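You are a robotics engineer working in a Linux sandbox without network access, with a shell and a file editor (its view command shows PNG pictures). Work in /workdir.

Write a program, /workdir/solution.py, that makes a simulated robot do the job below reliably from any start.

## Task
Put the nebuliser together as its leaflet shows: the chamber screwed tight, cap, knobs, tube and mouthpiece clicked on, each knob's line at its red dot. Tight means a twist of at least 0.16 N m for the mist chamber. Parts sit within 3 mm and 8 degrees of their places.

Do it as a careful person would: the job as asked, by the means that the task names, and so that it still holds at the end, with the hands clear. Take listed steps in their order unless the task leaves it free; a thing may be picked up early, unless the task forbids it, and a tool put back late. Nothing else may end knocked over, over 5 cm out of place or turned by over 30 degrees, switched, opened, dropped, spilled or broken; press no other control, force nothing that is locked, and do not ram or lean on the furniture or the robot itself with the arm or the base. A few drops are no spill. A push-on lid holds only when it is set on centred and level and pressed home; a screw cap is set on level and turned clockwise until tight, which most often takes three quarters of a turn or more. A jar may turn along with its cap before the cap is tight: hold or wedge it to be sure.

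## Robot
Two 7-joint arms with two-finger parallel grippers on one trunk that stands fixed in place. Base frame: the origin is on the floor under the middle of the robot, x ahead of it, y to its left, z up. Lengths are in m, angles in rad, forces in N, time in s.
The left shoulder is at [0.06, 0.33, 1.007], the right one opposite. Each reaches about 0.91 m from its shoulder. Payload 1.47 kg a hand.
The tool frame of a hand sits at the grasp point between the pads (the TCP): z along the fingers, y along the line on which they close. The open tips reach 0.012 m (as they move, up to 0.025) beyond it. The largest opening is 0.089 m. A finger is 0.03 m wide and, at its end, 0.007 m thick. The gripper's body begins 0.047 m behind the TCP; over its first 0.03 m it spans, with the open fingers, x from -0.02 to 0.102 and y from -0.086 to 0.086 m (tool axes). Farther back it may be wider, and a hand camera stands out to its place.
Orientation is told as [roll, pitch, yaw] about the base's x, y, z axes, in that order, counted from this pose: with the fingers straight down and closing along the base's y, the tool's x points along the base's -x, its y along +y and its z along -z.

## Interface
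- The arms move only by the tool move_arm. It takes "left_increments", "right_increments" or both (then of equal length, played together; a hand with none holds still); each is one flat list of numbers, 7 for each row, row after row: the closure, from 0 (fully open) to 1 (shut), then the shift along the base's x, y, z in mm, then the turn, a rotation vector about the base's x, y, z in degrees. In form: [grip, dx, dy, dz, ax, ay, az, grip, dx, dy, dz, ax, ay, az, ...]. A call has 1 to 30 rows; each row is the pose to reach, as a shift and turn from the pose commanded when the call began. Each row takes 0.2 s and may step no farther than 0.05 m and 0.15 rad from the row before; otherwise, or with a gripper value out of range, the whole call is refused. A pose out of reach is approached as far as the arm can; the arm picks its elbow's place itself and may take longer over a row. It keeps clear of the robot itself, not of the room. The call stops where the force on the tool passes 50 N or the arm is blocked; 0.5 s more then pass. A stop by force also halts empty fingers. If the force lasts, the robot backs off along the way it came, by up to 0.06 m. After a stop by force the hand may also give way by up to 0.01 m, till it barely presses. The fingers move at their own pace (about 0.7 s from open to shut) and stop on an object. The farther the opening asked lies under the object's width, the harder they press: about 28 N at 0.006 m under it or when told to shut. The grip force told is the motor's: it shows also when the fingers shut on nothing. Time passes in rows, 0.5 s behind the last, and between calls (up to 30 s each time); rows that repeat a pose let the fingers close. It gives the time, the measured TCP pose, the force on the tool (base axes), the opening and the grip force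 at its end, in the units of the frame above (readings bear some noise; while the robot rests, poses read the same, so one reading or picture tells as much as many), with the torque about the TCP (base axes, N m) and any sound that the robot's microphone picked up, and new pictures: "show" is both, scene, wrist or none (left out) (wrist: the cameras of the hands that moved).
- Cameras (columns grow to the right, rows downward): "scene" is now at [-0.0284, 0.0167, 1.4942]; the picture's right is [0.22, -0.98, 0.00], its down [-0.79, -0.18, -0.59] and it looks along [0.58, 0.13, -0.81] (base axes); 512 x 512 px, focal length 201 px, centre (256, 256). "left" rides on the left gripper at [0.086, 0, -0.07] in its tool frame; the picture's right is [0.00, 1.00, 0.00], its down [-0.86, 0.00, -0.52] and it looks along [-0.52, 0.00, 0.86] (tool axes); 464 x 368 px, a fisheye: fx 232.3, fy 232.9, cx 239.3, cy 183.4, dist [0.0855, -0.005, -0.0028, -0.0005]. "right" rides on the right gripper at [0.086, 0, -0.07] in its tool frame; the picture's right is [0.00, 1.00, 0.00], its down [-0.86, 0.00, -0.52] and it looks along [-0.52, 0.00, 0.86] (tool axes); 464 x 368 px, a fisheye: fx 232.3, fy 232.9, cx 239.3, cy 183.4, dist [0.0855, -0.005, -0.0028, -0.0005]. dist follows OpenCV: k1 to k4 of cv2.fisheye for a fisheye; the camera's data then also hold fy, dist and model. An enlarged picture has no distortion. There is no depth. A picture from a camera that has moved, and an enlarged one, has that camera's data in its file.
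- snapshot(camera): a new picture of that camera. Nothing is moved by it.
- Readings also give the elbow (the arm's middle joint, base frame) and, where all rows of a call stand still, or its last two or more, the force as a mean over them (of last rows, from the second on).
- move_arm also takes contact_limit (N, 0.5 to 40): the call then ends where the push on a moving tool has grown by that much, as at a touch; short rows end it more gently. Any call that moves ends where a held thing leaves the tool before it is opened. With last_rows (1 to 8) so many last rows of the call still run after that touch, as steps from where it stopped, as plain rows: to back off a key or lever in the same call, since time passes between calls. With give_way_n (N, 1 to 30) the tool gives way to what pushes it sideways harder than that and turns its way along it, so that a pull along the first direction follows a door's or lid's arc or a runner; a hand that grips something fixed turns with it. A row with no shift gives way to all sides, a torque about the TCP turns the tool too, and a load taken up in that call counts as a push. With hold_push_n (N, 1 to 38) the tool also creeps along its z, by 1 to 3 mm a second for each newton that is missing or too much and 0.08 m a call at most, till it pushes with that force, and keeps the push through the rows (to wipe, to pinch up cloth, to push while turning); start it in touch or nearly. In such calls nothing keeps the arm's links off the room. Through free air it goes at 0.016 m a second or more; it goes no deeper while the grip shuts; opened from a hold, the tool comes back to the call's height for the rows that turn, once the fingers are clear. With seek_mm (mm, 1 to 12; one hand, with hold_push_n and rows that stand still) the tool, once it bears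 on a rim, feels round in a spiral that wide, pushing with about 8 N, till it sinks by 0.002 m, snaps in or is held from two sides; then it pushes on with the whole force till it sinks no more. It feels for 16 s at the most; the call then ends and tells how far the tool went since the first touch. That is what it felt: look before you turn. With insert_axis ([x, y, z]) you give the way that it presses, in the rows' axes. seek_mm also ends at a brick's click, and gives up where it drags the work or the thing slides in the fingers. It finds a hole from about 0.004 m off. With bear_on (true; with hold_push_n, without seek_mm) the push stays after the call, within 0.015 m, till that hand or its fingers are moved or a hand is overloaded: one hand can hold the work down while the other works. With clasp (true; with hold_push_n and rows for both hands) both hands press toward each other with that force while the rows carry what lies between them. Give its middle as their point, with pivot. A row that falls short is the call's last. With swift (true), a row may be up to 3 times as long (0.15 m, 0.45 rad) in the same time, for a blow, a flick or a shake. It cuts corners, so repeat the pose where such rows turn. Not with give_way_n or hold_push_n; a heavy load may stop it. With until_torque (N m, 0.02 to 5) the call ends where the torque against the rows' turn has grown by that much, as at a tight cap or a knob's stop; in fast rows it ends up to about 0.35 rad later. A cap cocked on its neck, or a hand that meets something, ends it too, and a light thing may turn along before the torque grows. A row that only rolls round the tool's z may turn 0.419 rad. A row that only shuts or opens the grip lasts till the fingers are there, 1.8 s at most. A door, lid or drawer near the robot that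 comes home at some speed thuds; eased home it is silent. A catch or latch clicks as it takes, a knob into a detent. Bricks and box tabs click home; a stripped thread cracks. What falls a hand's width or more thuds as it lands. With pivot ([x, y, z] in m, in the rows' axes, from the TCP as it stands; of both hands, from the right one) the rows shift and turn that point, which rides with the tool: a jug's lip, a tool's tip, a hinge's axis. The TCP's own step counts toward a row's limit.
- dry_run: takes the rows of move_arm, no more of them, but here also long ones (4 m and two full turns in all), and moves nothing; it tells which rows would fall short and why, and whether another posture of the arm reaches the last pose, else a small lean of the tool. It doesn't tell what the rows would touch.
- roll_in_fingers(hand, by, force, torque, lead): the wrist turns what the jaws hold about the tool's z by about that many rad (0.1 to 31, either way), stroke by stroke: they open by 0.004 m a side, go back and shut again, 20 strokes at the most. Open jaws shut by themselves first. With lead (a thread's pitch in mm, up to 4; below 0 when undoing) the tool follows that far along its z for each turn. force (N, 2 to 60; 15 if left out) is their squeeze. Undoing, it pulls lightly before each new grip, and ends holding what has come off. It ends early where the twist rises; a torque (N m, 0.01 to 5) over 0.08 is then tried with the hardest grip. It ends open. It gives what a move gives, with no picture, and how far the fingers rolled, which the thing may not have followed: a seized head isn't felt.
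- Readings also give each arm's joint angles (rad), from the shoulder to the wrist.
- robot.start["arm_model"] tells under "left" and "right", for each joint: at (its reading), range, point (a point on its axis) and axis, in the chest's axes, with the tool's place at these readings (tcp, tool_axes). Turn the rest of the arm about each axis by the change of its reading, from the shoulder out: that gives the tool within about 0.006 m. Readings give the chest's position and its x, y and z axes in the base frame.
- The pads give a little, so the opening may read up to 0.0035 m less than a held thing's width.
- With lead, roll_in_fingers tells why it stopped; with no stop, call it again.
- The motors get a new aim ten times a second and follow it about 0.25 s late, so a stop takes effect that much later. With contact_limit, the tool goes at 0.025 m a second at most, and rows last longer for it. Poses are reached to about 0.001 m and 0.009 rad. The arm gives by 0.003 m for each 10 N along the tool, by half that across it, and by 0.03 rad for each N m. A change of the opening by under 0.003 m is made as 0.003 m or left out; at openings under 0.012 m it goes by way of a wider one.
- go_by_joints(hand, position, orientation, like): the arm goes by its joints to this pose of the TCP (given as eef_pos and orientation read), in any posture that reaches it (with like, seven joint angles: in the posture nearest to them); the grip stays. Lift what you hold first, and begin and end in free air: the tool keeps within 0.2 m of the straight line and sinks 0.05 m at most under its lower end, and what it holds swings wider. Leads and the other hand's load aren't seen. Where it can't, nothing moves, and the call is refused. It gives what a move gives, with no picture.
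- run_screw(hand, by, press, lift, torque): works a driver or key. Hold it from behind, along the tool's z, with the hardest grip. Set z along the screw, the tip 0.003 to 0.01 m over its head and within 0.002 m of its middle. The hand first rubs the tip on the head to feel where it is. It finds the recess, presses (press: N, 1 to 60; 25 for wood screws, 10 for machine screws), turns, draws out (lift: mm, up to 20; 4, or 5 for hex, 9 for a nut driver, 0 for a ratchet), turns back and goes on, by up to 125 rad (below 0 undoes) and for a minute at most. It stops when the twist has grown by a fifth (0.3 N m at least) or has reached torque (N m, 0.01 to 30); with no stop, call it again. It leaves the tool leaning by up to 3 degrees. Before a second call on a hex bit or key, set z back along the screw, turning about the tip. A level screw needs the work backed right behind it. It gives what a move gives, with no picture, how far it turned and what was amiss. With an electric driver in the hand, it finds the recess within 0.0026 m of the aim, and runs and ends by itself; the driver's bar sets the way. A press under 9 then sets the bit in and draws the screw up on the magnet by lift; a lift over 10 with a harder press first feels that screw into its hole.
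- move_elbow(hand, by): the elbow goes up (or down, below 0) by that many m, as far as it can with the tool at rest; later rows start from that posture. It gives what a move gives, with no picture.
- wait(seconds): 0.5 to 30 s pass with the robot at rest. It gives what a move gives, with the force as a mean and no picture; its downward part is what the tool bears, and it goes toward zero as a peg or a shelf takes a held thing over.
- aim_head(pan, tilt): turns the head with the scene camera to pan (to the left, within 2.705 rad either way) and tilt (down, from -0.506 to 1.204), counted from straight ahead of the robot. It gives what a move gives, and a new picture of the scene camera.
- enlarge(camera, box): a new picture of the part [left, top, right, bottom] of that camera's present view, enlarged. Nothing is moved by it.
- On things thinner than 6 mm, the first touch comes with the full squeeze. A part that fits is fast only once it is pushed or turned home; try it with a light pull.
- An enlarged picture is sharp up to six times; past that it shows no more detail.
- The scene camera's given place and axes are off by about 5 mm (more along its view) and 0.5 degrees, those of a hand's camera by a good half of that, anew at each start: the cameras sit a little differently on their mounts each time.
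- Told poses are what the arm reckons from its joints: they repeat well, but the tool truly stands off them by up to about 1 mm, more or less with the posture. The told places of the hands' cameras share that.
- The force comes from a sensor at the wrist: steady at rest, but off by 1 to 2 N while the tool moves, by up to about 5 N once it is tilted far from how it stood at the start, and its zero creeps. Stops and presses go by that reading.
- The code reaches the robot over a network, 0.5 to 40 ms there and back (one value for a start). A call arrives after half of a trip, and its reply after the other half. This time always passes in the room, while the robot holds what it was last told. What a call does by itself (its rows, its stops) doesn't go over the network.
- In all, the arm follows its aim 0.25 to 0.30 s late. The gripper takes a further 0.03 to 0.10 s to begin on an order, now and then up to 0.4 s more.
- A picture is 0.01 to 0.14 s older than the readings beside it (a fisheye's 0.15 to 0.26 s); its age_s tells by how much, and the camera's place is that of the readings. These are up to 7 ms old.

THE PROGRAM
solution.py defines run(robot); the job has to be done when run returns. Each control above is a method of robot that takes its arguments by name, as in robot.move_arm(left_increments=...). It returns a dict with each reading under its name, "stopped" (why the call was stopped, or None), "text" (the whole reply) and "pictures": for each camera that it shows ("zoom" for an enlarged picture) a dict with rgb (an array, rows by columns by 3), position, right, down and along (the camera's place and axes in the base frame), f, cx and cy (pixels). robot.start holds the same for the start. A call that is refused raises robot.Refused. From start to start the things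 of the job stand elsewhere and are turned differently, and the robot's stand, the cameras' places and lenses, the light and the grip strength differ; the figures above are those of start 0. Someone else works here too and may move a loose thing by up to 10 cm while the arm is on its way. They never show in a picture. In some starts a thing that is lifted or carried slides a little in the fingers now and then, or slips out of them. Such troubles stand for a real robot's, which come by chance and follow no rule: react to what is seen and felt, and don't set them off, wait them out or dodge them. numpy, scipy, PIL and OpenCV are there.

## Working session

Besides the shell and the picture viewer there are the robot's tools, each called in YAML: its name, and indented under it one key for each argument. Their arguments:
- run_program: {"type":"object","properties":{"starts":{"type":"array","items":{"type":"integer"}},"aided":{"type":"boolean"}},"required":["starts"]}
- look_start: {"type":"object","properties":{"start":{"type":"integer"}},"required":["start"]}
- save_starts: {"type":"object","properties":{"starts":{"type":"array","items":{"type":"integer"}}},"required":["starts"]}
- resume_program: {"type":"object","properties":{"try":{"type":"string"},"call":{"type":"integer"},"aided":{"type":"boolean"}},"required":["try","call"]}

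Start 0 reads:
t: 0.0
left_eef_pos: [0.4215, 0.1909, 1.0712]
left_orientation: [0.0, 0.0, 0.0]
left_force: [0.0, 0.0, 0.0]
left_ft_torque: [0.0, 0.0, 0.0]
left_grip_width: 0.089
left_finger_force: 0.0
left_joint angles: [0.67, -0.321, -0.255, 2.058, -0.08, 1.398, -2.7]
left_elbow: [0.0331, 0.368, 1.3011]
right_eef_pos: [0.404, -0.2256, 1.0447]
right_orientation: [0.0, -0.002, 0.0]
right_force: [0.0, 0.0, 0.0]
right_ft_torque: [0.0, 0.0, 0.0]
right_grip_width: 0.089
right_finger_force: 0.0
right_joint angles: [1.349, -0.649, -0.792, 2.192, -0.45, 1.45, -2.414]
right_elbow: [0.0639, -0.4831, 1.2629]
chest position: [0.0001, -0.0002, 1.007]
chest axes: [[1.0, -0.0002, 0.0], [0.0002, 1.0, 0.0], [0.0, 0.0, 1.0]]
head pan, tilt: [0.223, 0.939]
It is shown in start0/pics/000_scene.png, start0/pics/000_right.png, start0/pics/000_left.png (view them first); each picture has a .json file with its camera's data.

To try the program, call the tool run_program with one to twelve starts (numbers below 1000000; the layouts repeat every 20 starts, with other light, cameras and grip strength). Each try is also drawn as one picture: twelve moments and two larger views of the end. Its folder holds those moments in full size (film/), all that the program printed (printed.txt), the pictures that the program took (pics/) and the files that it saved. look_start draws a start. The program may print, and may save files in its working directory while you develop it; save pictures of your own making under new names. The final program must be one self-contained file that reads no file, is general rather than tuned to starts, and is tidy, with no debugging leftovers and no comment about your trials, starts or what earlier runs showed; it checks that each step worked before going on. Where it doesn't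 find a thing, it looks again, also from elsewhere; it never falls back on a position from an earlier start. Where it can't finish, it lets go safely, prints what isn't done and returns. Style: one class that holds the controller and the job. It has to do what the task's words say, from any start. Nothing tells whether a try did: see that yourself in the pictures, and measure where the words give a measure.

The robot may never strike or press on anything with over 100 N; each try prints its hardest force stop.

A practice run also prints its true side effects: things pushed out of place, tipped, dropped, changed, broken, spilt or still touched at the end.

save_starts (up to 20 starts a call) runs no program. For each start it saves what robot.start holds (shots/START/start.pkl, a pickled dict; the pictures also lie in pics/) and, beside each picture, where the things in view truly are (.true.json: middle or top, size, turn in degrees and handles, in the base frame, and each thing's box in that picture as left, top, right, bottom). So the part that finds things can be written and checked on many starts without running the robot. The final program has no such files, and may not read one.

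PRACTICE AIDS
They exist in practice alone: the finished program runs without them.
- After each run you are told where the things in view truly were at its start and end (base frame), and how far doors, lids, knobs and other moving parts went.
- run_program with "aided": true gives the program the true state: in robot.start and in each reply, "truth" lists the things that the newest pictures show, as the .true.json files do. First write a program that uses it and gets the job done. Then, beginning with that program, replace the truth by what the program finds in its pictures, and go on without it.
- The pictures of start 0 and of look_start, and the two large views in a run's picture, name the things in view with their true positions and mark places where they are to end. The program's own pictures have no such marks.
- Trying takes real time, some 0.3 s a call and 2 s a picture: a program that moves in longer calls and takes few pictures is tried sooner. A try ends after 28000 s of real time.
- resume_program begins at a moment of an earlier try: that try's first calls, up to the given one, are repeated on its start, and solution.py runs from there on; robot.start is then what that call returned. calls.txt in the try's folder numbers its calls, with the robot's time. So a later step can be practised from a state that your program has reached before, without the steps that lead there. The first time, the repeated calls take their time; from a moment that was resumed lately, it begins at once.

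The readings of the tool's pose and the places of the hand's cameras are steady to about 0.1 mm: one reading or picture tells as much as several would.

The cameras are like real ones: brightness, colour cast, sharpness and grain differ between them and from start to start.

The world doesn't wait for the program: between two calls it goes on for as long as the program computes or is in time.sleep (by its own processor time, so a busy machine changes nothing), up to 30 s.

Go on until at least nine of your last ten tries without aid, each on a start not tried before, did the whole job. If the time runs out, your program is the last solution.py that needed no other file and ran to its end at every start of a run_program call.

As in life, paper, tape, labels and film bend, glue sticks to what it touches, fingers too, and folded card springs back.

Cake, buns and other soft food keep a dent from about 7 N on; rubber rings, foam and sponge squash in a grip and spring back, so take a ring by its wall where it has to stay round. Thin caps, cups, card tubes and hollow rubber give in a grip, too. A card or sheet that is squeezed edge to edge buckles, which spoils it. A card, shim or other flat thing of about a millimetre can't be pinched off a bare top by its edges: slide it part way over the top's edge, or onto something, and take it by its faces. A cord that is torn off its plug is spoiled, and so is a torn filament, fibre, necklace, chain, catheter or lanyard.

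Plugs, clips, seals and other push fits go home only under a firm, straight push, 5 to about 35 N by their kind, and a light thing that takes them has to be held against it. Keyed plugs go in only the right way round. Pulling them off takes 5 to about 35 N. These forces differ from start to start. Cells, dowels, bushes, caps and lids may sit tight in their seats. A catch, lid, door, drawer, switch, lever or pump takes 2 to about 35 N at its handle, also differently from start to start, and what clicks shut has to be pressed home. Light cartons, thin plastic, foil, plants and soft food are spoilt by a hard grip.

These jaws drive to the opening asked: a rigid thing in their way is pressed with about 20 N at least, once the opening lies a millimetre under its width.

```bash
cd /workdir; ls -laR . | head -50; cat start0/pics/*.json; nproc; python3 -V
```

```text
.:
total 16
drwxr-xr-x  4 agent agent 4096 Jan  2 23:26 .
drwxr-xr-x 22 root  root  4096 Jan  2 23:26 ..
drwxr-xr-x  2 agent agent 4096 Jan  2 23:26 pics
drwxr-xr-x  3 agent agent 4096 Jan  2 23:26 start0

./pics:
total 8
drwxr-xr-x 2 agent agent 4096 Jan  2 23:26 .
drwxr-xr-x 4 agent agent 4096 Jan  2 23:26 ..

./start0:
total 12
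drwxr-xr-x 3 agent agent 4096 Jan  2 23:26 .
drwxr-xr-x 4 agent agent 4096 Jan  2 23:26 ..
drwxr-xr-x 2 agent agent 4096 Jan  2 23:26 pics

./start0/pics:
total 908
drwxr-xr-x 2 agent agent   4096 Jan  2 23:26 .
drwxr-xr-x 3 agent agent   4096 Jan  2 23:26 ..
-rw-r--r-- 1 agent agent    272 Jan  1  1970 000_left.json
-rw-r--r-- 1 agent agent 236908 Jan  1  1970 000_left.png
-rw-r--r-- 1 agent agent    272 Jan  1  1970 000_right.json
-rw-r--r-- 1 agent agent 255655 Jan  1  1970 000_right.png
-rw-r--r-- 1 agent agent    199 Jan  1  1970 000_scene.json
-rw-r--r-- 1 agent agent 410352 Jan  1  1970 000_scene.png
{"position": [0.3352, 0.191, 1.1409], "right": [0.0017, 1.0, 0.0006], "down": [0.8569, -0.0018, 0.5155], "along": [0.5155, -0.0002, -0.8569], "f": 232.3, "cx": 239.3, "cy": 183.4, "fy": 232.9, "dist": [0.0855, -0.005, -0.0028, -0.0005], "model": "fisheye", "age_s": 0.226}{"position": [0.3195, -0.2253, 1.1145], "right": [0.0016, 1.0, 0.0006], "down": [0.8554, -0.0017, 0.518], "along": [0.518, -0.0003, -0.8554], "f": 232.3, "cx": 239.3, "cy": 183.4, "fy": 232.9, "dist": [0.0855, -0.005, -0.0028, -0.0005], "model": "fisheye", "age_s": 0.232}{"position": [-0.0284, 0.0167, 1.4942], "right": [0.2206, -0.9754, 0.0], "down": [-0.7875, -0.1781, -0.5901], "along": [0.5755, 0.1302, -0.8074], "f": 200.6, "cx": 256.0, "cy": 256.0, "age_s": 0.039}2
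Python 3.13.15
```

View /workdir/start0/pics/000_scene.png

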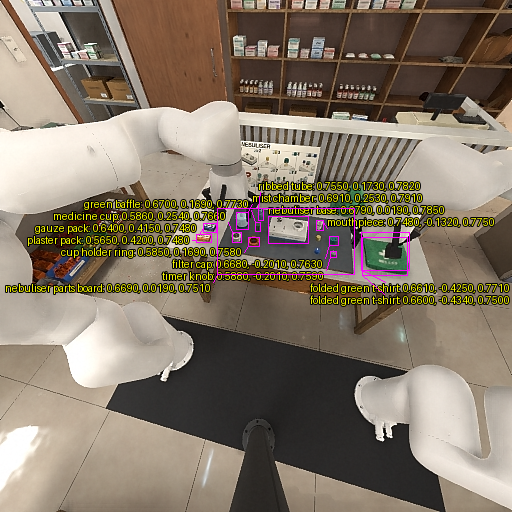

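View /workdir/start0/pics/000_right.png

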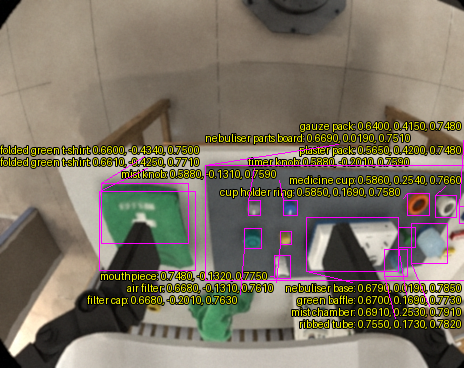

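View /workdir/start0/pics/000_left.png

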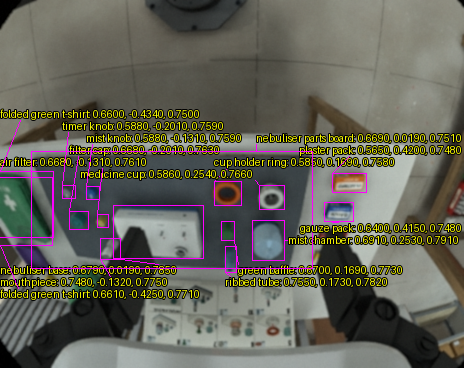

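save_starts:
  starts: [0,1,2,3,4,5,6,7,8,9,10,11,12,13,14,15,16,17,18,19]

```text
shots/0: start.pkl, pics/000_scene.true.json, pics/000_right.true.json, pics/000_left.true.json
shots/1: start.pkl, pics/000_scene.true.json, pics/000_right.true.json, pics/000_left.true.json
shots/2: start.pkl, pics/000_scene.true.json, pics/000_right.true.json, pics/000_left.true.json
shots/3: start.pkl, pics/000_scene.true.json, pics/000_right.true.json, pics/000_left.true.json
shots/4: start.pkl, pics/000_scene.true.json, pics/000_right.true.json, pics/000_left.true.json
shots/5: start.pkl, pics/000_scene.true.json, pics/000_right.true.json, pics/000_left.true.json
shots/6: start.pkl, pics/000_scene.true.json, pics/000_right.true.json, pics/000_left.true.json
shots/7: start.pkl, pics/000_scene.true.json, pics/000_right.true.json, pics/000_left.true.json
shots/8: start.pkl, pics/000_scene.true.json, pics/000_right.true.json, pics/000_left.true.json
shots/9: start.pkl, pics/000_scene.true.json, pics/000_right.true.json, pics/000_left.true.json
shots/10: start.pkl, pics/000_scene.true.json, pics/000_right.true.json, pics/000_left.true.json
shots/11: start.pkl, pics/000_scene.true.json, pics/000_right.true.json, pics/000_left.true.json
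shots/12: start.pkl, pics/000_scene.true.json, pics/000_right.true.json, pics/000_left.true.json
shots/13: start.pkl, pics/000_scene.true.json, pics/000_right.true.json, pics/000_left.true.json
shots/14: start.pkl, pics/000_scene.true.json, pics/000_right.true.json, pics/000_left.true.json
shots/15: start.pkl, pics/000_scene.true.json, pics/000_right.true.json, pics/000_left.true.json
shots/16: start.pkl, pics/000_scene.true.json, pics/000_right.true.json, pics/000_left.true.json
shots/17: start.pkl, pics/000_scene.true.json, pics/000_right.true.json, pics/000_left.true.json
shots/18: start.pkl, pics/000_scene.true.json, pics/000_right.true.json, pics/000_left.true.json
shots/19: start.pkl, pics/000_scene.true.json, pics/000_right.true.json, pics/000_left.true.json
```

```bash
cd /workdir; ls -R shots | head -30; cat shots/0/pics/*scene*.true.json; python3 -c "
import pickle
d=pickle.load(open('shots/0/start.pkl','rb'))
for k,v in d.items():
    if k!='pictures': print(k,':',v)
print({k:{a:(b if a!='rgb' else b.shape) for a,b in v.items()} for k,v in d['pictures'].items()})
"; pip list 2>/dev/null; free -g
```

```text
shots:
0
1
10
11
12
13
14
15
16
17
18
19
2
3
4
5
6
7
8
9

shots/0:
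pics
start.pkl

shots/0/pics:
000_left.json
000_left.png
000_left.true.json
{"time_s": 0.0, "things": [{"name": "nebuliser base", "centre": [0.679, 0.019, 0.785], "size": [0.18, 0.11, 0.068], "yaw": -90.0, "tilt": 0, "foot_top_z": [0.751, 0.819], "box": [268, 216, 308, 243]}, {"name": "cup holder ring", "centre": [0.585, 0.169, 0.758], "size": [0.052, 0.052, 0.015], "yaw": -90.0, "tilt": 0, "foot_top_z": [0.751, 0.766], "box": [248, 237, 259, 246]}, {"name": "medicine cup", "centre": [0.586, 0.254, 0.766], "size": [0.046, 0.046, 0.031], "yaw": -90.0, "tilt": 0, "foot_top_z": [0.751, 0.782], "box": [232, 232, 241, 242]}, {"name": "green baffle", "centre": [0.67, 0.169, 0.773], "size": [0.027, 0.027, 0.044], "yaw": -90.0, "tilt": 0, "foot_top_z": [0.751, 0.795], "box": [255, 222, 260, 231]}, {"name": "air filter", "centre": [0.668, -0.131, 0.761], "size": [0.022, 0.022, 0.021], "yaw": -90.0, "tilt": 0, "foot_top_z": [0.751, 0.772]}, {"name": "mist chamber", "centre": [0.691, 0.253, 0.791], "size": [0.06, 0.06, 0.08], "yaw": -90.0, "tilt": 0, "foot_top_z": [0.751, 0.831], "box": [236, 212, 248, 229]}, {"name": "ribbed tube", "centre": [0.755, 0.173, 0.782], "size": [0.025, 0.025, 0.063], "yaw": -90.0, "tilt": 0, "foot_top_z": [0.751, 0.814], "box": [258, 208, 263, 220]}, {"name": "mouthpiece", "centre": [0.748, -0.132, 0.775], "size": [0.028, 0.025, 0.049], "yaw": -90.0, "tilt": 0, "foot_top_z": [0.751, 0.8], "box": [316, 220, 323, 230]}, {"name": "filter cap", "centre": [0.668, -0.201, 0.763], "size": [0.036, 0.036, 0.025], "yaw": -90.0, "tilt": 0, "foot_top_z": [0.751, 0.776], "box": [329, 236, 338, 245]}, {"name": "mist knob", "centre": [0.588, -0.131, 0.759], "size": [0.024, 0.024, 0.017], "yaw": -90.0, "tilt": 0, "foot_top_z": [0.751, 0.768]}, {"name": "timer knob", "centre":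 [0.588, -0.201, 0.759], "size": [0.024, 0.024, 0.017], "yaw": -90.0, "tilt": 0, "foot_top_z": [0.751, 0.768], "box": [330, 251, 336, 257]}, {"name": "plaster pack", "centre": [0.565, 0.42, 0.748], "size": [0.066, 0.034, 0.017], "yaw": -87.0, "tilt": 0, "foot_top_z": [0.74, 0.757], "box": [196, 234, 211, 242]}, {"name": "folded green t-shirt", "centre": [0.661, -0.425, 0.771], "size": [0.189, 0.229, 0.021], "yaw": -89.0, "tilt": 0, "foot_top_z": [0.761, 0.782], "box": [361, 232, 409, 270]}, {"name": "folded green t-shirt", "centre": [0.66, -0.434, 0.75], "size": [0.189, 0.229, 0.021], "yaw": -91.0, "tilt": 0, "foot_top_z": [0.738, 0.762], "box": [362, 237, 407, 275]}, {"name": "nebuliser parts board", "centre": [0.669, 0.019, 0.751], "size": [0.62, 0.32, 0.023], "yaw": -90.0, "tilt": 0, "foot_top_z": [0.74, 0.763], "box": [217, 208, 354, 274]}, {"name": "gauze pack", "centre": [0.64, 0.415, 0.748], "size": [0.056, 0.036, 0.017], "yaw": -94.0, "tilt": 0, "foot_top_z": [0.74, 0.757], "box": [203, 223, 216, 232]}]}stopped : None
text : t: 0.0
left_eef_pos: [0.4215, 0.1909, 1.0712]
left_orientation: [0.0, 0.0, 0.0]
left_force: [0.0, 0.0, 0.0]
left_ft_torque: [0.0, 0.0, 0.0]
left_grip_width: 0.089
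left_finger_force: 0.0
left_joint angles: [0.67, -0.321, -0.255, 2.058, -0.08, 1.398, -2.7]
left_elbow: [0.0331, 0.368, 1.3011]
right_eef_pos: [0.404, -0.2256, 1.0447]
right_orientation: [0.0, -0.002, 0.0]
right_force: [0.0, 0.0, 0.0]
right_ft_torque: [0.0, 0.0, 0.0]
right_grip_width: 0.089
right_finger_force: 0.0
right_joint angles: [1.349, -0.649, -0.792, 2.192, -0.45, 1.45, -2.414]
right_elbow: [0.0639, -0.4831, 1.2629]
chest position: [0.0001, -0.0002, 1.007]
chest axes: [[1.0, -0.0002, 0.0], [0.0002, 1.0, 0.0], [0.0, 0.0, 1.0]]
head pan, tilt: [0.223, 0.939]
t : 0.0
left_eef_pos : [0.4215, 0.1909, 1.0712]
left_orientation : [0.0, 0.0, 0.0]
left_force : [0.0, 0.0, 0.0]
left_ft_torque : [0.0, 0.0, 0.0]
left_grip_width : 0.089
left_finger_force : 0.0
left_joint angles : [0.67, -0.321, -0.255, 2.058, -0.08, 1.398, -2.7]
left_elbow : [0.0331, 0.368, 1.3011]
right_eef_pos : [0.404, -0.2256, 1.0447]
right_orientation : [0.0, -0.002, 0.0]
right_force : [0.0, 0.0, 0.0]
right_ft_torque : [0.0, 0.0, 0.0]
right_grip_width : 0.089
right_finger_force : 0.0
right_joint angles : [1.349, -0.649, -0.792, 2.192, -0.45, 1.45, -2.414]
right_elbow : [0.0639, -0.4831, 1.2629]
chest position : [0.0001, -0.0002, 1.007]
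chest axes : [[1.0, -0.0002, 0.0], [0.0002, 1.0, 0.0], [0.0, 0.0, 1.0]]
head pan, tilt : [0.223, 0.939]
arm_model : {'left': {'at': [0.67073, -0.32166, -0.25517, 2.05705, -0.08063, 1.39783, -2.69968], 'range': [[-3.05433, 3.05433], [-2.02458, 2.05949], [-3.05433, 3.05433], [-0.05236, 3.15905], [-3.05433, 3.05433], [-1.65806, 3.10669], [-3.05433, 3.05433]], 'point': [[0.06, 0.33, 0.0], [0.06, 0.33, 0.0], [-0.0126, 0.3876, 0.278], [0.0334, 0.368, 0.294], [0.3531, 0.2236, 0.3109], [0.3531, 0.2236, 0.3109], [0.4217, 0.1911, 0.2139]], 'axis': [[0.0, 0.0, -1.0], [0.6215, 0.7834, 0.0], [0.2477, -0.1965, -0.9487], [0.4138, 0.9068, -0.0798], [-0.8902, 0.4215, 0.1728], [0.4278, 0.9039, -0.0004], [0.0008, 0.0001, 1.0]], 'slides': [False, False, False, False, False, False, False], 'tcp': [0.4216, 0.1911, 0.0641], 'tool_axes': [[-1.0, 0.0002, 0.0008], [0.0002, 1.0, -0.0001], [-0.0008, -0.0001, -1.0]]}, 'right': {'at': [1.34931, -0.64996, -0.7929, 2.19266, -0.45047, 1.45019, -2.41466], 'range': [[-3.05433, 3.05433], [-2.02458, 2.05949], [-3.05433, 3.05433], [-0.05236, 3.15905], [-3.05433, 3.05433], [-1.65806, 3.10669], [-3.05433, 3.05433]], 'point': [[0.06, -0.33, 0.0], [0.06, -0.33, 0.0], [0.021, -0.503, 0.2333], [0.064, -0.4826, 0.2556], [0.3467, -0.2763, 0.2843], [0.3467, -0.2763, 0.2843], [0.4037, -0.2258, 0.1874]], 'axis': [[0.0, 0.0, 1.0], [-0.9756, 0.2198, 0.0], [-0.133, -0.5904, 0.7961], [-0.56, 0.7075, 0.4311], [0.7421, 0.6597, -0.1186], [-0.6645, 0.7473, -0.0014], [0.0022, 0.0002, -1.0]], 'slides': [False, False, False, False, False, False, False], 'tcp': [0.404, -0.2257, 0.0376], 'tool_axes': [[-1.0, 0.0001, -0.0022], [0.0001, 1.0, 0.0002], [0.0022, 0.0002, -1.0]]}}
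{'scene': {'position': array([-0.0284,  0.0167,  1.4942]), 'right': array([ 0.2206, -0.9754,  0.    ]), 'down': array([-0.7875, -0.1781, -0.5901]), 'along': array([ 0.5755,  0.1302, -0.8074]), 'f': 200.6, 'cx': 256.0, 'cy': 256.0, 'age_s': 0.039, 'rgb': (512, 512, 3)}, 'right': {'position': array([ 0.3195, -0.2253,  1.1145]), 'right': array([1.6e-03, 1.0e+00, 6.0e-04]), 'down': array([ 0.8554, -0.0017,  0.518 ]), 'along': array([ 5.180e-01, -3.000e-04, -8.554e-01]), 'f': 232.3, 'cx': 239.3, 'cy': 183.4, 'fy': 232.9, 'dist': array([ 0.0855, -0.005 , -0.0028, -0.0005]), 'model': 'fisheye', 'age_s': 0.232, 'rgb': (368, 464, 3)}, 'left': {'position': array([0.3352, 0.191 , 1.1409]), 'right': array([1.7e-03, 1.0e+00, 6.0e-04]), 'down': array([ 0.8569, -0.0018,  0.5155]), 'along': array([ 5.155e-01, -2.000e-04, -8.569e-01]), 'f': 232.3, 'cx': 239.3, 'cy': 183.4, 'fy': 232.9, 'dist': array([ 0.0855, -0.005 , -0.0028, -0.0005]), 'model': 'fisheye', 'age_s': 0.226, 'rgb': (368, 464, 3)}}
               total        used        free      shared  buff/cache   available
Mem:               3           0           3           0           0           3
Swap:              0           0           0
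```

```bash
cd /workdir; cat > summ.py <<'E'
import json,glob,numpy as np,pickle
for s in range(20):
    T={}
    for c in ['scene','left','right']:
        for t in json.load(open(f'shots/{s}/pics/000_{c}.true.json'))['things']:
            T[t['name']]=t
    b=T['nebuliser base']; bo=T['nebuliser parts board']
    d=pickle.load(open(f'shots/{s}/start.pkl','rb'))
    print(s,'base',b['centre'],b['size'],b['yaw'],'board',bo['centre'],bo['size'],bo['yaw'], d['left_eef_pos'],d['right_eef_pos'],d['chest position'],d['head pan, tilt'])
    a=np.radians(b['yaw']+90); R=np.array([[np.cos(a),np.sin(a)],[-np.sin(a),np.cos(a)]])
    for n,t in T.items():
        if 'nebul' in n: continue
        p=R@(np.array(t['centre'][:2])-b['centre'][:2])
        print('    ',n,np.round(p*1000),t['size'],t['yaw']-b['yaw'],t['foot_top_z'], {k:v for k,v in t.items() if k not in('name','centre','size','yaw','tilt','foot_top_z','box')})
E
python3 summ.py | head -150; python3 -c "
import cv2,scipy,numpy,PIL;print(cv2.__version__,scipy.__version__,numpy.__version__)
import matplotlib"
```

```text
0 base [0.679, 0.019, 0.785] [0.18, 0.11, 0.068] -90.0 board [0.669, 0.019, 0.751] [0.62, 0.32, 0.023] -90.0 [0.4215, 0.1909, 1.0712] [0.404, -0.2256, 1.0447] [0.0001, -0.0002, 1.007] [0.223, 0.939]
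     cup holder ring [-94. 150.] [0.052, 0.052, 0.015] 0.0 [0.751, 0.766] {}
     medicine cup [-93. 235.] [0.046, 0.046, 0.031] 0.0 [0.751, 0.782] {}
     green baffle [ -9. 150.] [0.027, 0.027, 0.044] 0.0 [0.751, 0.795] {}
     air filter [ -11. -150.] [0.022, 0.022, 0.021] 0.0 [0.751, 0.772] {}
     mist chamber [ 12. 234.] [0.06, 0.06, 0.08] 0.0 [0.751, 0.831] {}
     ribbed tube [ 76. 154.] [0.025, 0.025, 0.063] 0.0 [0.751, 0.814] {}
     mouthpiece [  69. -151.] [0.028, 0.025, 0.049] 0.0 [0.751, 0.8] {}
     filter cap [ -11. -220.] [0.036, 0.036, 0.025] 0.0 [0.751, 0.776] {}
     mist knob [ -91. -150.] [0.024, 0.024, 0.017] 0.0 [0.751, 0.768] {}
     timer knob [ -91. -220.] [0.024, 0.024, 0.017] 0.0 [0.751, 0.768] {}
     plaster pack [-114.  401.] [0.066, 0.034, 0.017] 3.0 [0.74, 0.757] {}
     folded green t-shirt [ -19. -453.] [0.189, 0.229, 0.021] -1.0 [0.738, 0.762] {}
     gauze pack [-39. 396.] [0.056, 0.036, 0.017] -4.0 [0.74, 0.757] {}
1 base [0.684, 0.032, 0.785] [0.18, 0.11, 0.068] -91.0 board [0.674, 0.032, 0.751] [0.62, 0.32, 0.023] -91.0 [0.4273, 0.1777, 1.0196] [0.4145, -0.2063, 1.0214] [0.0001, 0.0001, 1.0071] [-0.075, 0.838]
     cup holder ring [-97. 149.] [0.052, 0.052, 0.015] 0.0 [0.751, 0.766] {}
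     medicine cup [-97. 234.] [0.046, 0.046, 0.031] 0.0 [0.751, 0.782] {}
     green baffle [-12. 150.] [0.027, 0.027, 0.044] 0.0 [0.751, 0.795] {}
     air filter [  -9. -150.] [0.022, 0.022, 0.021] 0.0 [0.751, 0.772] {}
     mist chamber [  8. 235.] [0.06, 0.06, 0.08] 0.0 [0.751, 0.831] {}
     ribbed tube [ 73. 155.] [0.025, 0.025, 0.063] 0.0 [0.751, 0.814] {}
     mouthpiece [  71. -149.] [0.028, 0.025, 0.049] 0.0 [0.751, 0.8] {}
     filter cap [  -8. -220.] [0.036, 0.036, 0.025] 0.0 [0.751, 0.776] {}
     mist knob [ -89. -151.] [0.024, 0.024, 0.017] 0.0 [0.751, 0.768] {}
     timer knob [ -88. -221.] [0.024, 0.024, 0.017] 0.0 [0.751, 0.768] {}
     plaster pack [-126.  386.] [0.066, 0.034, 0.017] 4.0 [0.74, 0.757] {}
     folded green t-shirt [ -16. -466.] [0.189, 0.229, 0.021] 0.0 [0.738, 0.762] {}
     gauze pack [-51. 382.] [0.056, 0.036, 0.017] -3.0 [0.74, 0.757] {}
2 base [0.69, 0.02, 0.785] [0.18, 0.11, 0.068] -90.0 board [0.68, 0.02, 0.751] [0.62, 0.32, 0.023] -90.0 [0.4288, 0.1754, 1.0707] [0.4353, -0.1576, 1.0559] [-0.0, -0.0001, 1.007] [-0.119, 0.665]
     cup holder ring [-95. 150.] [0.052, 0.052, 0.015] 0.0 [0.751, 0.766] {}
     medicine cup [-95. 235.] [0.046, 0.046, 0.031] 0.0 [0.751, 0.782] {}
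     green baffle [-10. 150.] [0.027, 0.027, 0.044] 0.0 [0.751, 0.795] {}
     air filter [ -10. -150.] [0.022, 0.022, 0.021] 0.0 [0.751, 0.772] {}
     mist chamber [ 10. 235.] [0.06, 0.06, 0.08] 0.0 [0.751, 0.831] {}
     ribbed tube [ 75. 155.] [0.025, 0.025, 0.063] 0.0 [0.751, 0.814] {}
     mouthpiece [  70. -150.] [0.028, 0.025, 0.049] 0.0 [0.751, 0.8] {}
     filter cap [ -10. -220.] [0.036, 0.036, 0.025] 0.0 [0.751, 0.776] {}
     mist knob [ -90. -150.] [0.024, 0.024, 0.017] 0.0 [0.751, 0.768] {}
     timer knob [ -90. -220.] [0.024, 0.024, 0.017] 0.0 [0.751, 0.768] {}
     plaster pack [-125.  400.] [0.066, 0.034, 0.017] 3.0 [0.74, 0.757] {}
4.12.0 1.16.1 2.3.5Traceback (most recent call last):
  File "/workdir/summ.py", line 7, in <module>
    b=T['nebuliser base']; bo=T['nebuliser parts board']
                              ~^^^^^^^^^^^^^^^^^^^^^^^^^
KeyError: 'nebuliser parts board'
Traceback (most recent call last):
  File "<string>", line 3, in <module>
    import matplotlib
ModuleNotFoundError: No module named 'matplotlib'
```

```bash
cd /workdir; python3 -c "
from PIL import Image
import pickle,numpy as np
ims=[]
for s in range(20):
    d=pickle.load(open(f'shots/{s}/start.pkl','rb'))
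    ims.append(d['pictures']['scene']['rgb'][100:340,96:416])
M=np.vstack([np.hstack(ims[i*4:i*4+4]) for i in range(5)])
Image.fromarray(M).save('m.png')
"; python3 summ.py | grep base
```

```text
0 base [0.679, 0.019, 0.785] [0.18, 0.11, 0.068] -90.0 board [0.669, 0.019, 0.751] [0.62, 0.32, 0.023] -90.0 [0.4215, 0.1909, 1.0712] [0.404, -0.2256, 1.0447] [0.0001, -0.0002, 1.007] [0.223, 0.939]
1 base [0.684, 0.032, 0.785] [0.18, 0.11, 0.068] -91.0 board [0.674, 0.032, 0.751] [0.62, 0.32, 0.023] -91.0 [0.4273, 0.1777, 1.0196] [0.4145, -0.2063, 1.0214] [0.0001, 0.0001, 1.0071] [-0.075, 0.838]
2 base [0.69, 0.02, 0.785] [0.18, 0.11, 0.068] -90.0 board [0.68, 0.02, 0.751] [0.62, 0.32, 0.023] -90.0 [0.4288, 0.1754, 1.0707] [0.4353, -0.1576, 1.0559] [-0.0, -0.0001, 1.007] [-0.119, 0.665]Traceback (most recent call last):
  File "/workdir/summ.py", line 7, in <module>
    b=T['nebuliser base']; bo=T['nebuliser parts board']
                              ~^^^^^^^^^^^^^^^^^^^^^^^^^
KeyError: 'nebuliser parts board'
```

View /workdir/m.png

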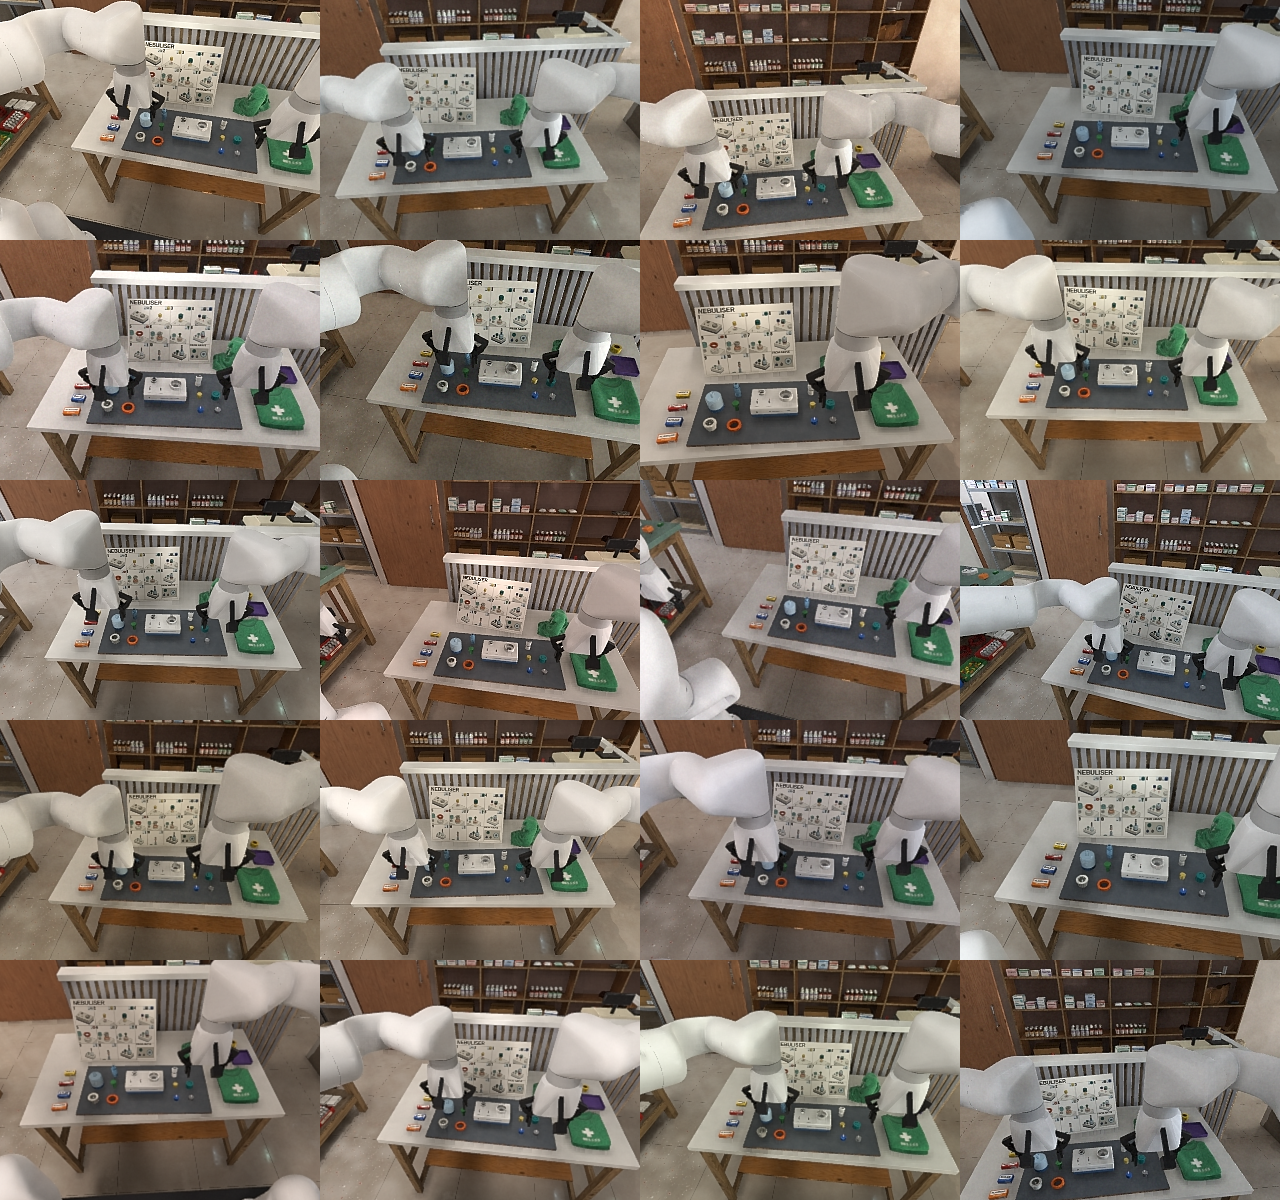

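```bash
cd /workdir; cat > summ.py <<'E'
import json,glob,numpy as np,pickle
names=['cup holder ring','medicine cup','green baffle','air filter','mist chamber','ribbed tube','mouthpiece','filter cap','mist knob','timer knob']
for s in range(20):
    T={}
    for c in ['scene','left','right']:
        for t in json.load(open(f'shots/{s}/pics/000_{c}.true.json'))['things']:
            T[t['name']]=t
    b=T['nebuliser base']
    d=pickle.load(open(f'shots/{s}/start.pkl','rb'))
    print(s,'base',b['centre'],b['yaw'], d['left_eef_pos'],d['left_orientation'],d['right_eef_pos'],d['right_orientation'],d['head pan, tilt'])
    print('     ',d['left_joint angles'],d['right_joint angles'])
    a=np.radians(b['yaw']+90); R=np.array([[np.cos(a),np.sin(a)],[-np.sin(a),np.cos(a)]])
    o=''
    for n in names:
        if n not in T: o+=' -- '; continue
        t=T[n]
        p=R@(np.array(t['centre'][:2])-b['centre'][:2])
        o+=' (%d %d %d)'%(*np.round(p*1000),t['yaw']-b['yaw'])
    print('    ',o, set(T)-set(names))
    print('    ',[(k,v['f'],v['cx'],v['cy'],v.get('dist')) for k,v in d['pictures'].items()])
E
python3 summ.py
cat > solution.py <<'E'
import numpy as np
def run(robot):
    print(robot.start['text'])
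    print([a for a in dir(robot)])
    r=robot.aim_head(pan=0.12,tilt=0.6)
    print(r['text'])
    r=robot.enlarge(camera='scene',box=[206,206,306,306])
    print(r['text'], r['pictures']['zoom']['rgb'].shape, {k:v for k,v in r['pictures']['zoom'].items() if k!='rgb'})
    r=robot.enlarge(camera='scene',box=[230,260,315,345])
E
```

```text
0 base [0.679, 0.019, 0.785] -90.0 [0.4215, 0.1909, 1.0712] [0.0, 0.0, 0.0] [0.404, -0.2256, 1.0447] [0.0, -0.002, 0.0] [0.223, 0.939]
      [0.67, -0.321, -0.255, 2.058, -0.08, 1.398, -2.7] [1.349, -0.649, -0.792, 2.192, -0.45, 1.45, -2.414]
      (-94 150 0) (-93 235 0) (-9 150 0) (-11 -150 0) (12 234 0) (76 154 0) (69 -151 0) (-11 -220 0) (-91 -150 0) (-91 -220 0) {'nebuliser base', 'folded green t-shirt', 'nebuliser parts board', 'gauze pack', 'plaster pack'}
     [('scene', 200.6, 256.0, 256.0, None), ('right', 232.3, 239.3, 183.4, array([ 0.0855, -0.005 , -0.0028, -0.0005])), ('left', 232.3, 239.3, 183.4, array([ 0.0855, -0.005 , -0.0028, -0.0005]))]
1 base [0.684, 0.032, 0.785] -91.0 [0.4273, 0.1777, 1.0196] [-0.003, 0.0, 0.003] [0.4145, -0.2063, 1.0214] [0.0, 0.0, 0.0] [-0.075, 0.838]
      [0.682, -0.281, -0.258, 2.171, -0.072, 1.243, -2.681] [1.386, -0.574, -0.843, 2.211, -0.428, 1.356, -2.416]
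      (-97 149 0) (-97 234 0) (-12 150 0) (-9 -150 0) (8 235 0) (73 155 0) (71 -149 0) (-8 -220 0) (-89 -151 0) (-88 -221 0) {'nebuliser base', 'folded green t-shirt', 'nebuliser parts board', 'gauze pack', 'plaster pack'}
     [('scene', 206.1, 256.0, 256.0, None), ('right', 232.3, 239.3, 183.4, array([ 0.0855, -0.005 , -0.0028, -0.0005])), ('left', 232.3, 239.3, 183.4, array([ 0.0855, -0.005 , -0.0028, -0.0005]))]
2 base [0.69, 0.02, 0.785] -90.0 [0.4288, 0.1754, 1.0707] [-0.002, -0.002, 0.002] [0.4353, -0.1576, 1.0559] [0.0, -0.002, -0.002] [-0.119, 0.665]
      [0.682, -0.279, -0.244, 2.023, -0.066, 1.389, -2.683] [1.496, -0.396, -0.888, 2.014, -0.309, 1.393, -2.438]
      (-95 150 0) (-95 235 0) (-10 150 0) (-10 -150 0) (10 235 0) (75 155 0) (70 -150 0) (-10 -220 0) (-90 -150 0) (-90 -220 0) {'nebuliser parts board', 'plaster pack', 'nebuliser base'}
     [('scene', 209.1, 256.0, 256.0, None), ('right', 232.3, 239.3, 183.4, array([ 0.0855, -0.005 , -0.0028, -0.0005])), ('left', 232.3, 239.3, 183.4, array([ 0.0855, -0.005 , -0.0028, -0.0005]))]
3 base [0.696, 0.025, 0.785] -87.0 [0.44, 0.6799, 0.9888] [0.0, -0.002, 0.0] [0.4263, -0.1801, 1.0774] [0.0, -0.002, -0.002] [0.084, 0.867]
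      [-0.494, 0.147, -0.267, 1.806, 0.042, 1.194, 2.367] [1.449, -0.469, -0.834, 2.0, -0.344, 1.475, -2.435]
      (-95 150 0) (-95 235 0) (-10 151 0) (-10 -150 0) (10 236 0) (75 155 0) (69 -150 0) (-11 -220 0) (-90 -149 0) (-91 -220 0) {'ointment pack', 'gauze pack', 'plaster pack', 'nebuliser base'}
     [('scene', 205.3, 256.0, 256.0, None), ('right', 232.3, 239.3, 183.4, array([ 0.0855, -0.005 , -0.0028, -0.0005])), ('left', 232.3, 239.3, 183.4, array([ 0.0855, -0.005 , -0.0028, -0.0005]))]
4 base [0.694, 0.04, 0.785] -88.0 [0.4291, 0.174, 1.0261] [0.0, -0.002, 0.0] [0.4241, -0.1849, 1.0503] [0.0, -0.002, 0.0] [0.084, 0.806]
      [0.684, -0.272, -0.253, 2.143, -0.072, 1.26, -2.679] [1.443, -0.501, -0.852, 2.089, -0.375, 1.408, -2.421]
      (-95 150 0) (-95 235 0) (-10 150 0) (-11 -150 0) (10 235 0) (75 154 0) (69 -150 0) (-12 -220 0) (-91 -150 0) (-92 -220 0) {'nebuliser base', 'folded green t-shirt', 'nebuliser parts board', 'gauze pack', 'plaster pack'}
     [('scene', 235.2, 256.0, 256.0, None), ('right', 232.3, 239.3, 183.4, array([ 0.0855, -0.005 , -0.0028, -0.0005])), ('left', 232.3, 239.3, 183.4, array([ 0.0855, -0.005 , -0.0028, -0.0005]))]
5 base [0.69, 0.043, 0.785] -86.0 [0.4367, 0.1516, 1.0664] [0.0, 0.0, -0.001] [0.4355, -0.1583, 1.0474] [-0.002, -0.002, 0.0] [0.183, 0.897]
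      [0.702, -0.218, -0.23, 1.979, -0.051, 1.375, -2.656] [1.497, -0.398, -0.897, 2.037, -0.316, 1.37, -2.436]
      (-94 151 0) (-94 235 0) (-9 150 0) (-10 -150 0) (11 235 0) (76 155 0) (70 -150 0) (-10 -220 0) (-91 -149 0) (-91 -219 0) {'nebuliser parts board', 'plaster pack', 'nebuliser base', 'folded green t-shirt'}
     [('scene', 233.2, 256.0, 256.0, None), ('right', 232.3, 239.3, 183.4, array([ 0.0855, -0.005 , -0.0028, -0.0005])), ('left', 232.3, 239.3, 183.4, array([ 0.0855, -0.005 , -0.0028, -0.0005]))]
6 base [0.685, 0.03, 0.785] -92.0 [0.3525, 0.6037, 1.0523] [0.0, 0.0, -0.002] [0.3664, -0.139, 1.1063] [0.002, 0.002, -0.005] [-0.091, 0.782]
      [-0.918, -0.271, 0.145, 2.072, 0.038, 1.337, 2.353] [1.007, -0.417, -0.347, 2.019, -0.136, 1.518, -2.442]
      (-95 151 0) (-95 236 0) (-10 151 0) (-10 -149 0) (10 235 0) (75 156 0) (69 -150 0) (-10 -219 0) (-90 -149 0) (-90 -219 0) {'plaster pack', 'nebuliser base'}
     [('scene', 253.9, 256.0, 256.0, None), ('right', 232.3, 239.3, 183.4, array([ 0.0855, -0.005 , -0.0028, -0.0005])), ('left', 232.3, 239.3, 183.4, array([ 0.0855, -0.005 , -0.0028, -0.0005]))]
7 base [0.69, 0.02, 0.785] -90.0 [0.4287, 0.1741, 1.0659] [0.0, 0.0, 0.0] [0.4124, -0.209, 1.0382] [0.0, 0.0, -0.002] [0.014, 0.883]
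      [0.686, -0.276, -0.246, 2.033, -0.068, 1.377, -2.681] [1.393, -0.592, -0.827, 2.173, -0.429, 1.412, -2.409]
      (-95 150 0) (-95 235 0) (-10 150 0) (-10 -150 0) (10 235 0) (75 155 0) (70 -150 0) (-10 -220 0) (-90 -150 0) (-90 -220 0) {'nebuliser parts board', 'plaster pack', 'nebuliser base', 'folded green t-shirt'}
     [('scene', 213.1, 256.0, 256.0, None), ('right', 232.3, 239.3, 183.4, array([ 0.0855, -0.005 , -0.0028, -0.0005])), ('left', 232.3, 239.3, 183.4, array([ 0.0855, -0.005 , -0.0028, -0.0005]))]
8 base [0.689, 0.024, 0.785] -88.0 [0.4202, 0.1939, 1.0852] [0.0, 0.0, 0.0] [0.4324, -0.1656, 1.0497] [0.0, -0.002, -0.002] [0.045, 0.853]
      [0.665, -0.326, -0.251, 2.021, -0.08, 1.438, -2.704] [1.485, -0.428, -0.883, 2.047, -0.333, 1.386, -2.429]
      (-94 151 0) (-93 236 0) (-9 150 0) (-11 -150 0) (12 235 0) (76 154 0) (69 -150 0) (-12 -220 0) (-91 -149 0) (-92 -219 0) {'nebuliser parts board', 'plaster pack', 'nebuliser base', 'folded green t-shirt'}
     [('scene', 193.6, 256.0, 256.0, None), ('right', 232.3, 239.3, 183.4, array([ 0.0855, -0.005 , -0.0028, -0.0005])), ('left', 232.3, 239.3, 183.4, array([ 0.0855, -0.005 , -0.0028, -0.0005]))]
9 base [0.683, 0.024, 0.785] -88.0 [0.4403, 0.6796, 0.9894] [0.002, 0.0, 0.0] [0.4154, -0.2058, 1.0673] [0.0, -0.002, -0.004] [0.164, 0.733]
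      [-0.492, 0.147, -0.267, 1.805, 0.04, 1.194, 2.368] [1.395, -0.564, -0.803, 2.084, -0.398, 1.477, -2.424]
      (-94 150 0) (-94 235 0) (-9 150 0) (-11 -150 0) (11 235 0) (75 154 0) (69 -150 0) (-12 -220 0) (-91 -149 0) (-92 -219 0) {'nebuliser base', 'folded green t-shirt', 'gauze pack', 'plaster pack', 'ointment pack'}
     [('scene', 192.6, 256.0, 256.0, None), ('right', 232.3, 239.3, 183.4, array([ 0.0855, -0.005 , -0.0028, -0.0005])), ('left', 232.3, 239.3, 183.4, array([ 0.0855, -0.005 , -0.0028, -0.0005]))]
10 base [0.698, 0.036, 0.785] -88.0 [0.3504, 0.6061, 1.0381] [0.002, 0.0, 0.002] [0.4227, -0.1891, 1.0604] [-0.002, 0.0, -0.002] [0.243, 0.892]
      [-0.923, -0.269, 0.143, 2.112, 0.038, 1.295, 2.349] [1.433, -0.508, -0.836, 2.068, -0.374, 1.44, -2.426]
      (-95 150 0) (-95 235 0) (-10 150 0) (-10 -150 0) (10 236 0) (75 155 0) (70 -150 0) (-11 -220 0) (-90 -149 0) (-91 -219 0) {'plaster pack', 'nebuliser base', 'folded green t-shirt'}
     [('scene', 193.0, 256.0, 256.0, None), ('right', 232.3, 239.3, 183.4, array([ 0.0855, -0.005 , -0.0028, -0.0005])), ('left', 232.3, 239.3, 183.4, array([ 0.0855, -0.005 , -0.0028, -0.0005]))]
11 base [0.7, 0.044, 0.785] -87.0 [0.4552, 0.2021, 1.0185] [0.002, 0.002, 0.002] [0.4386, -0.1475, 1.0361] [0.0, 0.0, 0.0] [0.276, 0.675]
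      [1.326, -0.351, -0.887, 2.103, -0.283, 1.279, -2.587] [1.454, -0.33, -0.874, 2.046, -0.26, 1.321, -2.47]
      (-94 151 0) (-94 236 0) (-9 151 0) (-11 -150 0) (11 236 0) (76 155 0) (69 -150 0) (-12 -220 0) (-91 -148 0) (-92 -219 0) {'nebuliser base', 'folded green t-shirt', 'gauze pack', 'nebuliser parts board', 'plaster pack', 'ointment pack'}
     [('scene', 200.4, 256.0, 256.0, None), ('right', 232.3, 239.3, 183.4, array([ 0.0855, -0.005 , -0.0028, -0.0005])), ('left', 232.3, 239.3, 183.4, array([ 0.0855, -0.005 , -0.0028, -0.0005]))]
12 base [0.683, 0.027, 0.785] -88.0 [0.4297, 0.1724, 1.0251] [0.002, 0.002, 0.002] [0.3731, -0.1178, 1.1136] [0.0, 0.004, 0.0] [0.084, 0.826]
      [0.684, -0.265, -0.251, 2.14, -0.07, 1.262, -2.677] [1.021, -0.346, -0.339, 1.944, -0.112, 1.527, -2.436]
      (-96 148 0) (-97 234 0) (-11 149 0) (-9 -151 0) (8 235 0) (73 156 0) (71 -150 0) (-9 -221 0) (-89 -151 0) (-89 -221 0) {'nebuliser parts board', 'plaster pack', 'nebuliser base', 'gauze pack'}
     [('scene', 193.6, 256.0, 256.0, None), ('right', 232.3, 239.3, 183.4, array([ 0.0855, -0.005 , -0.0028, -0.0005])), ('left', 232.3, 239.3, 183.4, array([ 0.0855, -0.005 , -0.0028, -0.0005]))]
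13 base [0.692, 0.014, 0.785] -88.0 [0.4178, 0.1992, 1.0302] [0.0, 0.0, 0.0] [0.4157, -0.2039, 1.024] [0.002, 0.0, 0.0] [0.003, 0.855]
      [0.67, -0.346, -0.276, 2.192, -0.096, 1.285, -2.704] [1.391, -0.565, -0.845, 2.199, -0.421, 1.36, -2.417]
      (-96 150 0) (-96 234 0) (-11 150 0) (-9 -150 0) (9 236 0) (74 155 0) (71 -150 0) (-9 -220 0) (-89 -150 0) (-89 -220 0) {'nebuliser base', 'folded green t-shirt', 'nebuliser parts board', 'gauze pack', 'plaster pack'}
     [('scene', 198.7, 256.0, 256.0, None), ('right', 232.3, 239.3, 183.4, array([ 0.0855, -0.005 , -0.0028, -0.0005])), ('left', 232.3, 239.3, 183.4, array([ 0.0855, -0.005 , -0.0028, -0.0005]))]
14 base [0.684, 0.016, 0.785] -90.0 [0.3596, 0.1554, 1.0947] [0.002, 0.002, 0.0] [0.4224, -0.1891, 1.0778] [0.0, 0.0, 0.0] [0.12, 0.829]
      [1.068, -0.489, -0.405, 2.093, -0.187, 1.506, -2.423] [1.429, -0.501, -0.82, 2.019, -0.36, 1.485, -2.433]
      (-96 149 0) (-96 234 0) (-11 150 0) (-9 -150 0) (9 235 0) (74 155 0) (71 -150 0) (-9 -220 0) (-89 -151 0) (-89 -221 0) {'nebuliser base'}
     [('scene', 206.5, 256.0, 256.0, None), ('right', 232.3, 239.3, 183.4, array([ 0.0855, -0.005 , -0.0028, -0.0005])), ('left', 232.3, 239.3, 183.4, array([ 0.0855, -0.005 , -0.0028, -0.0005]))]
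15 base [0.686, 0.023, 0.785] -88.0 [0.4402, 0.6781, 0.9889] [0.0, 0.0, 0.0] [0.3476, -0.1801, 1.1183] [0.0, 0.0, 0.0] [0.154, 0.838]
      [-0.492, 0.145, -0.267, 1.806, 0.042, 1.196, 2.37] [1.105, -0.571, -0.428, 2.068, -0.225, 1.6, -2.41]
      (-94 150 0) (-94 235 0) (-10 150 0) (-11 -150 0) (11 235 0) (75 154 0) (69 -150 0) (-11 -220 0) (-91 -150 0) (-91 -220 0) {'ointment pack', 'gauze pack', 'plaster pack', 'nebuliser base'}
     [('scene', 252.3, 256.0, 256.0, None), ('right', 232.3, 239.3, 183.4, array([ 0.0855, -0.005 , -0.0028, -0.0005])), ('left', 232.3, 239.3, 183.4, array([ 0.0855, -0.005 , -0.0028, -0.0005]))]
16 base [0.678, 0.025, 0.785] -92.0 [0.4396, 0.6799, 0.9891] [0.0, 0.0, 0.0] [0.4312, -0.1676, 1.0665] [0.0, -0.002, 0.0] [-0.059, 0.965]
      [-0.438, 0.148, -0.328, 1.806, 0.052, 1.194, 2.36] [1.475, -0.428, -0.864, 2.005, -0.326, 1.433, -2.436]
      (-94 150 0) (-94 235 0) (-9 150 0) (-10 -150 0) (10 234 0) (76 155 0) (70 -151 0) (-9 -220 0) (-90 -150 0) (-89 -220 0) {'nebuliser base', 'nebuliser parts board', 'gauze pack', 'plaster pack', 'ointment pack'}
     [('scene', 201.7, 256.0, 256.0, None), ('right', 232.3, 239.3, 183.4, array([ 0.0855, -0.005 , -0.0028, -0.0005])), ('left', 232.3, 239.3, 183.4, array([ 0.0855, -0.005 , -0.0028, -0.0005]))]
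17 base [0.689, 0.037, 0.785] -90.0 [0.4321, 0.1662, 1.0695] [0.0, -0.002, 0.001] [0.3694, -0.129, 1.0868] [0.0, 0.0, 0.0] [0.126, 0.806]
      [0.689, -0.255, -0.239, 2.005, -0.061, 1.384, -2.669] [1.049, -0.401, -0.375, 2.059, -0.145, 1.459, -2.424]
      (-94 151 0) (-94 236 0) (-9 150 0) (-10 -150 0) (11 235 0) (76 155 0) (70 -150 0) (-10 -220 0) (-90 -149 0) (-90 -219 0) {'nebuliser parts board', 'plaster pack', 'nebuliser base'}
     [('scene', 195.0, 256.0, 256.0, None), ('right', 232.3, 239.3, 183.4, array([ 0.0855, -0.005 , -0.0028, -0.0005])), ('left', 232.3, 239.3, 183.4, array([ 0.0855, -0.005 , -0.0028, -0.0005]))]
18 base [0.68, 0.015, 0.785] -88.0 [0.4407, 0.1407, 1.0643] [0.0, 0.0, -0.002] [0.4125, -0.2102, 1.0859] [0.0, 0.0, 0.0] [0.115, 0.785]
      [0.852, -0.195, -0.351, 1.958, -0.068, 1.37, -2.621] [1.386, -0.569, -0.78, 2.039, -0.389, 1.532, -2.435]
      (-94 150 0) (-93 235 0) (-9 149 0) (-10 -150 0) (12 235 0) (76 154 0) (69 -150 0) (-12 -220 0) (-90 -150 0) (-92 -220 0) {'nebuliser parts board', 'plaster pack', 'nebuliser base'}
     [('scene', 201.7, 256.0, 256.0, None), ('right', 232.3, 239.3, 183.4, array([ 0.0855, -0.005 , -0.0028, -0.0005])), ('left', 232.3, 239.3, 183.4, array([ 0.0855, -0.005 , -0.0028, -0.0005]))]
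19 base [0.683, 0.039, 0.785] -89.0 [0.4338, 0.1605, 1.0697] [0.0, 0.0, -0.002] [0.3678, -0.1356, 1.1055] [-0.002, 0.002, -0.004] [-0.108, 0.63]
      [0.695, -0.239, -0.236, 1.99, -0.056, 1.386, -2.667] [1.011, -0.405, -0.346, 2.012, -0.136, 1.515, -2.44]
      (-94 151 0) (-94 236 0) (-9 150 0) (-10 -150 0) (11 235 0) (76 155 0) (70 -150 0) (-10 -220 0) (-90 -149 0) (-90 -219 0) {'nebuliser parts board', 'plaster pack', 'nebuliser base'}
     [('scene', 218.5, 256.0, 256.0, None), ('right', 232.3, 239.3, 183.4, array([ 0.0855, -0.005 , -0.0028, -0.0005])), ('left', 232.3, 239.3, 183.4, array([ 0.0855, -0.005 , -0.0028, -0.0005]))]
```

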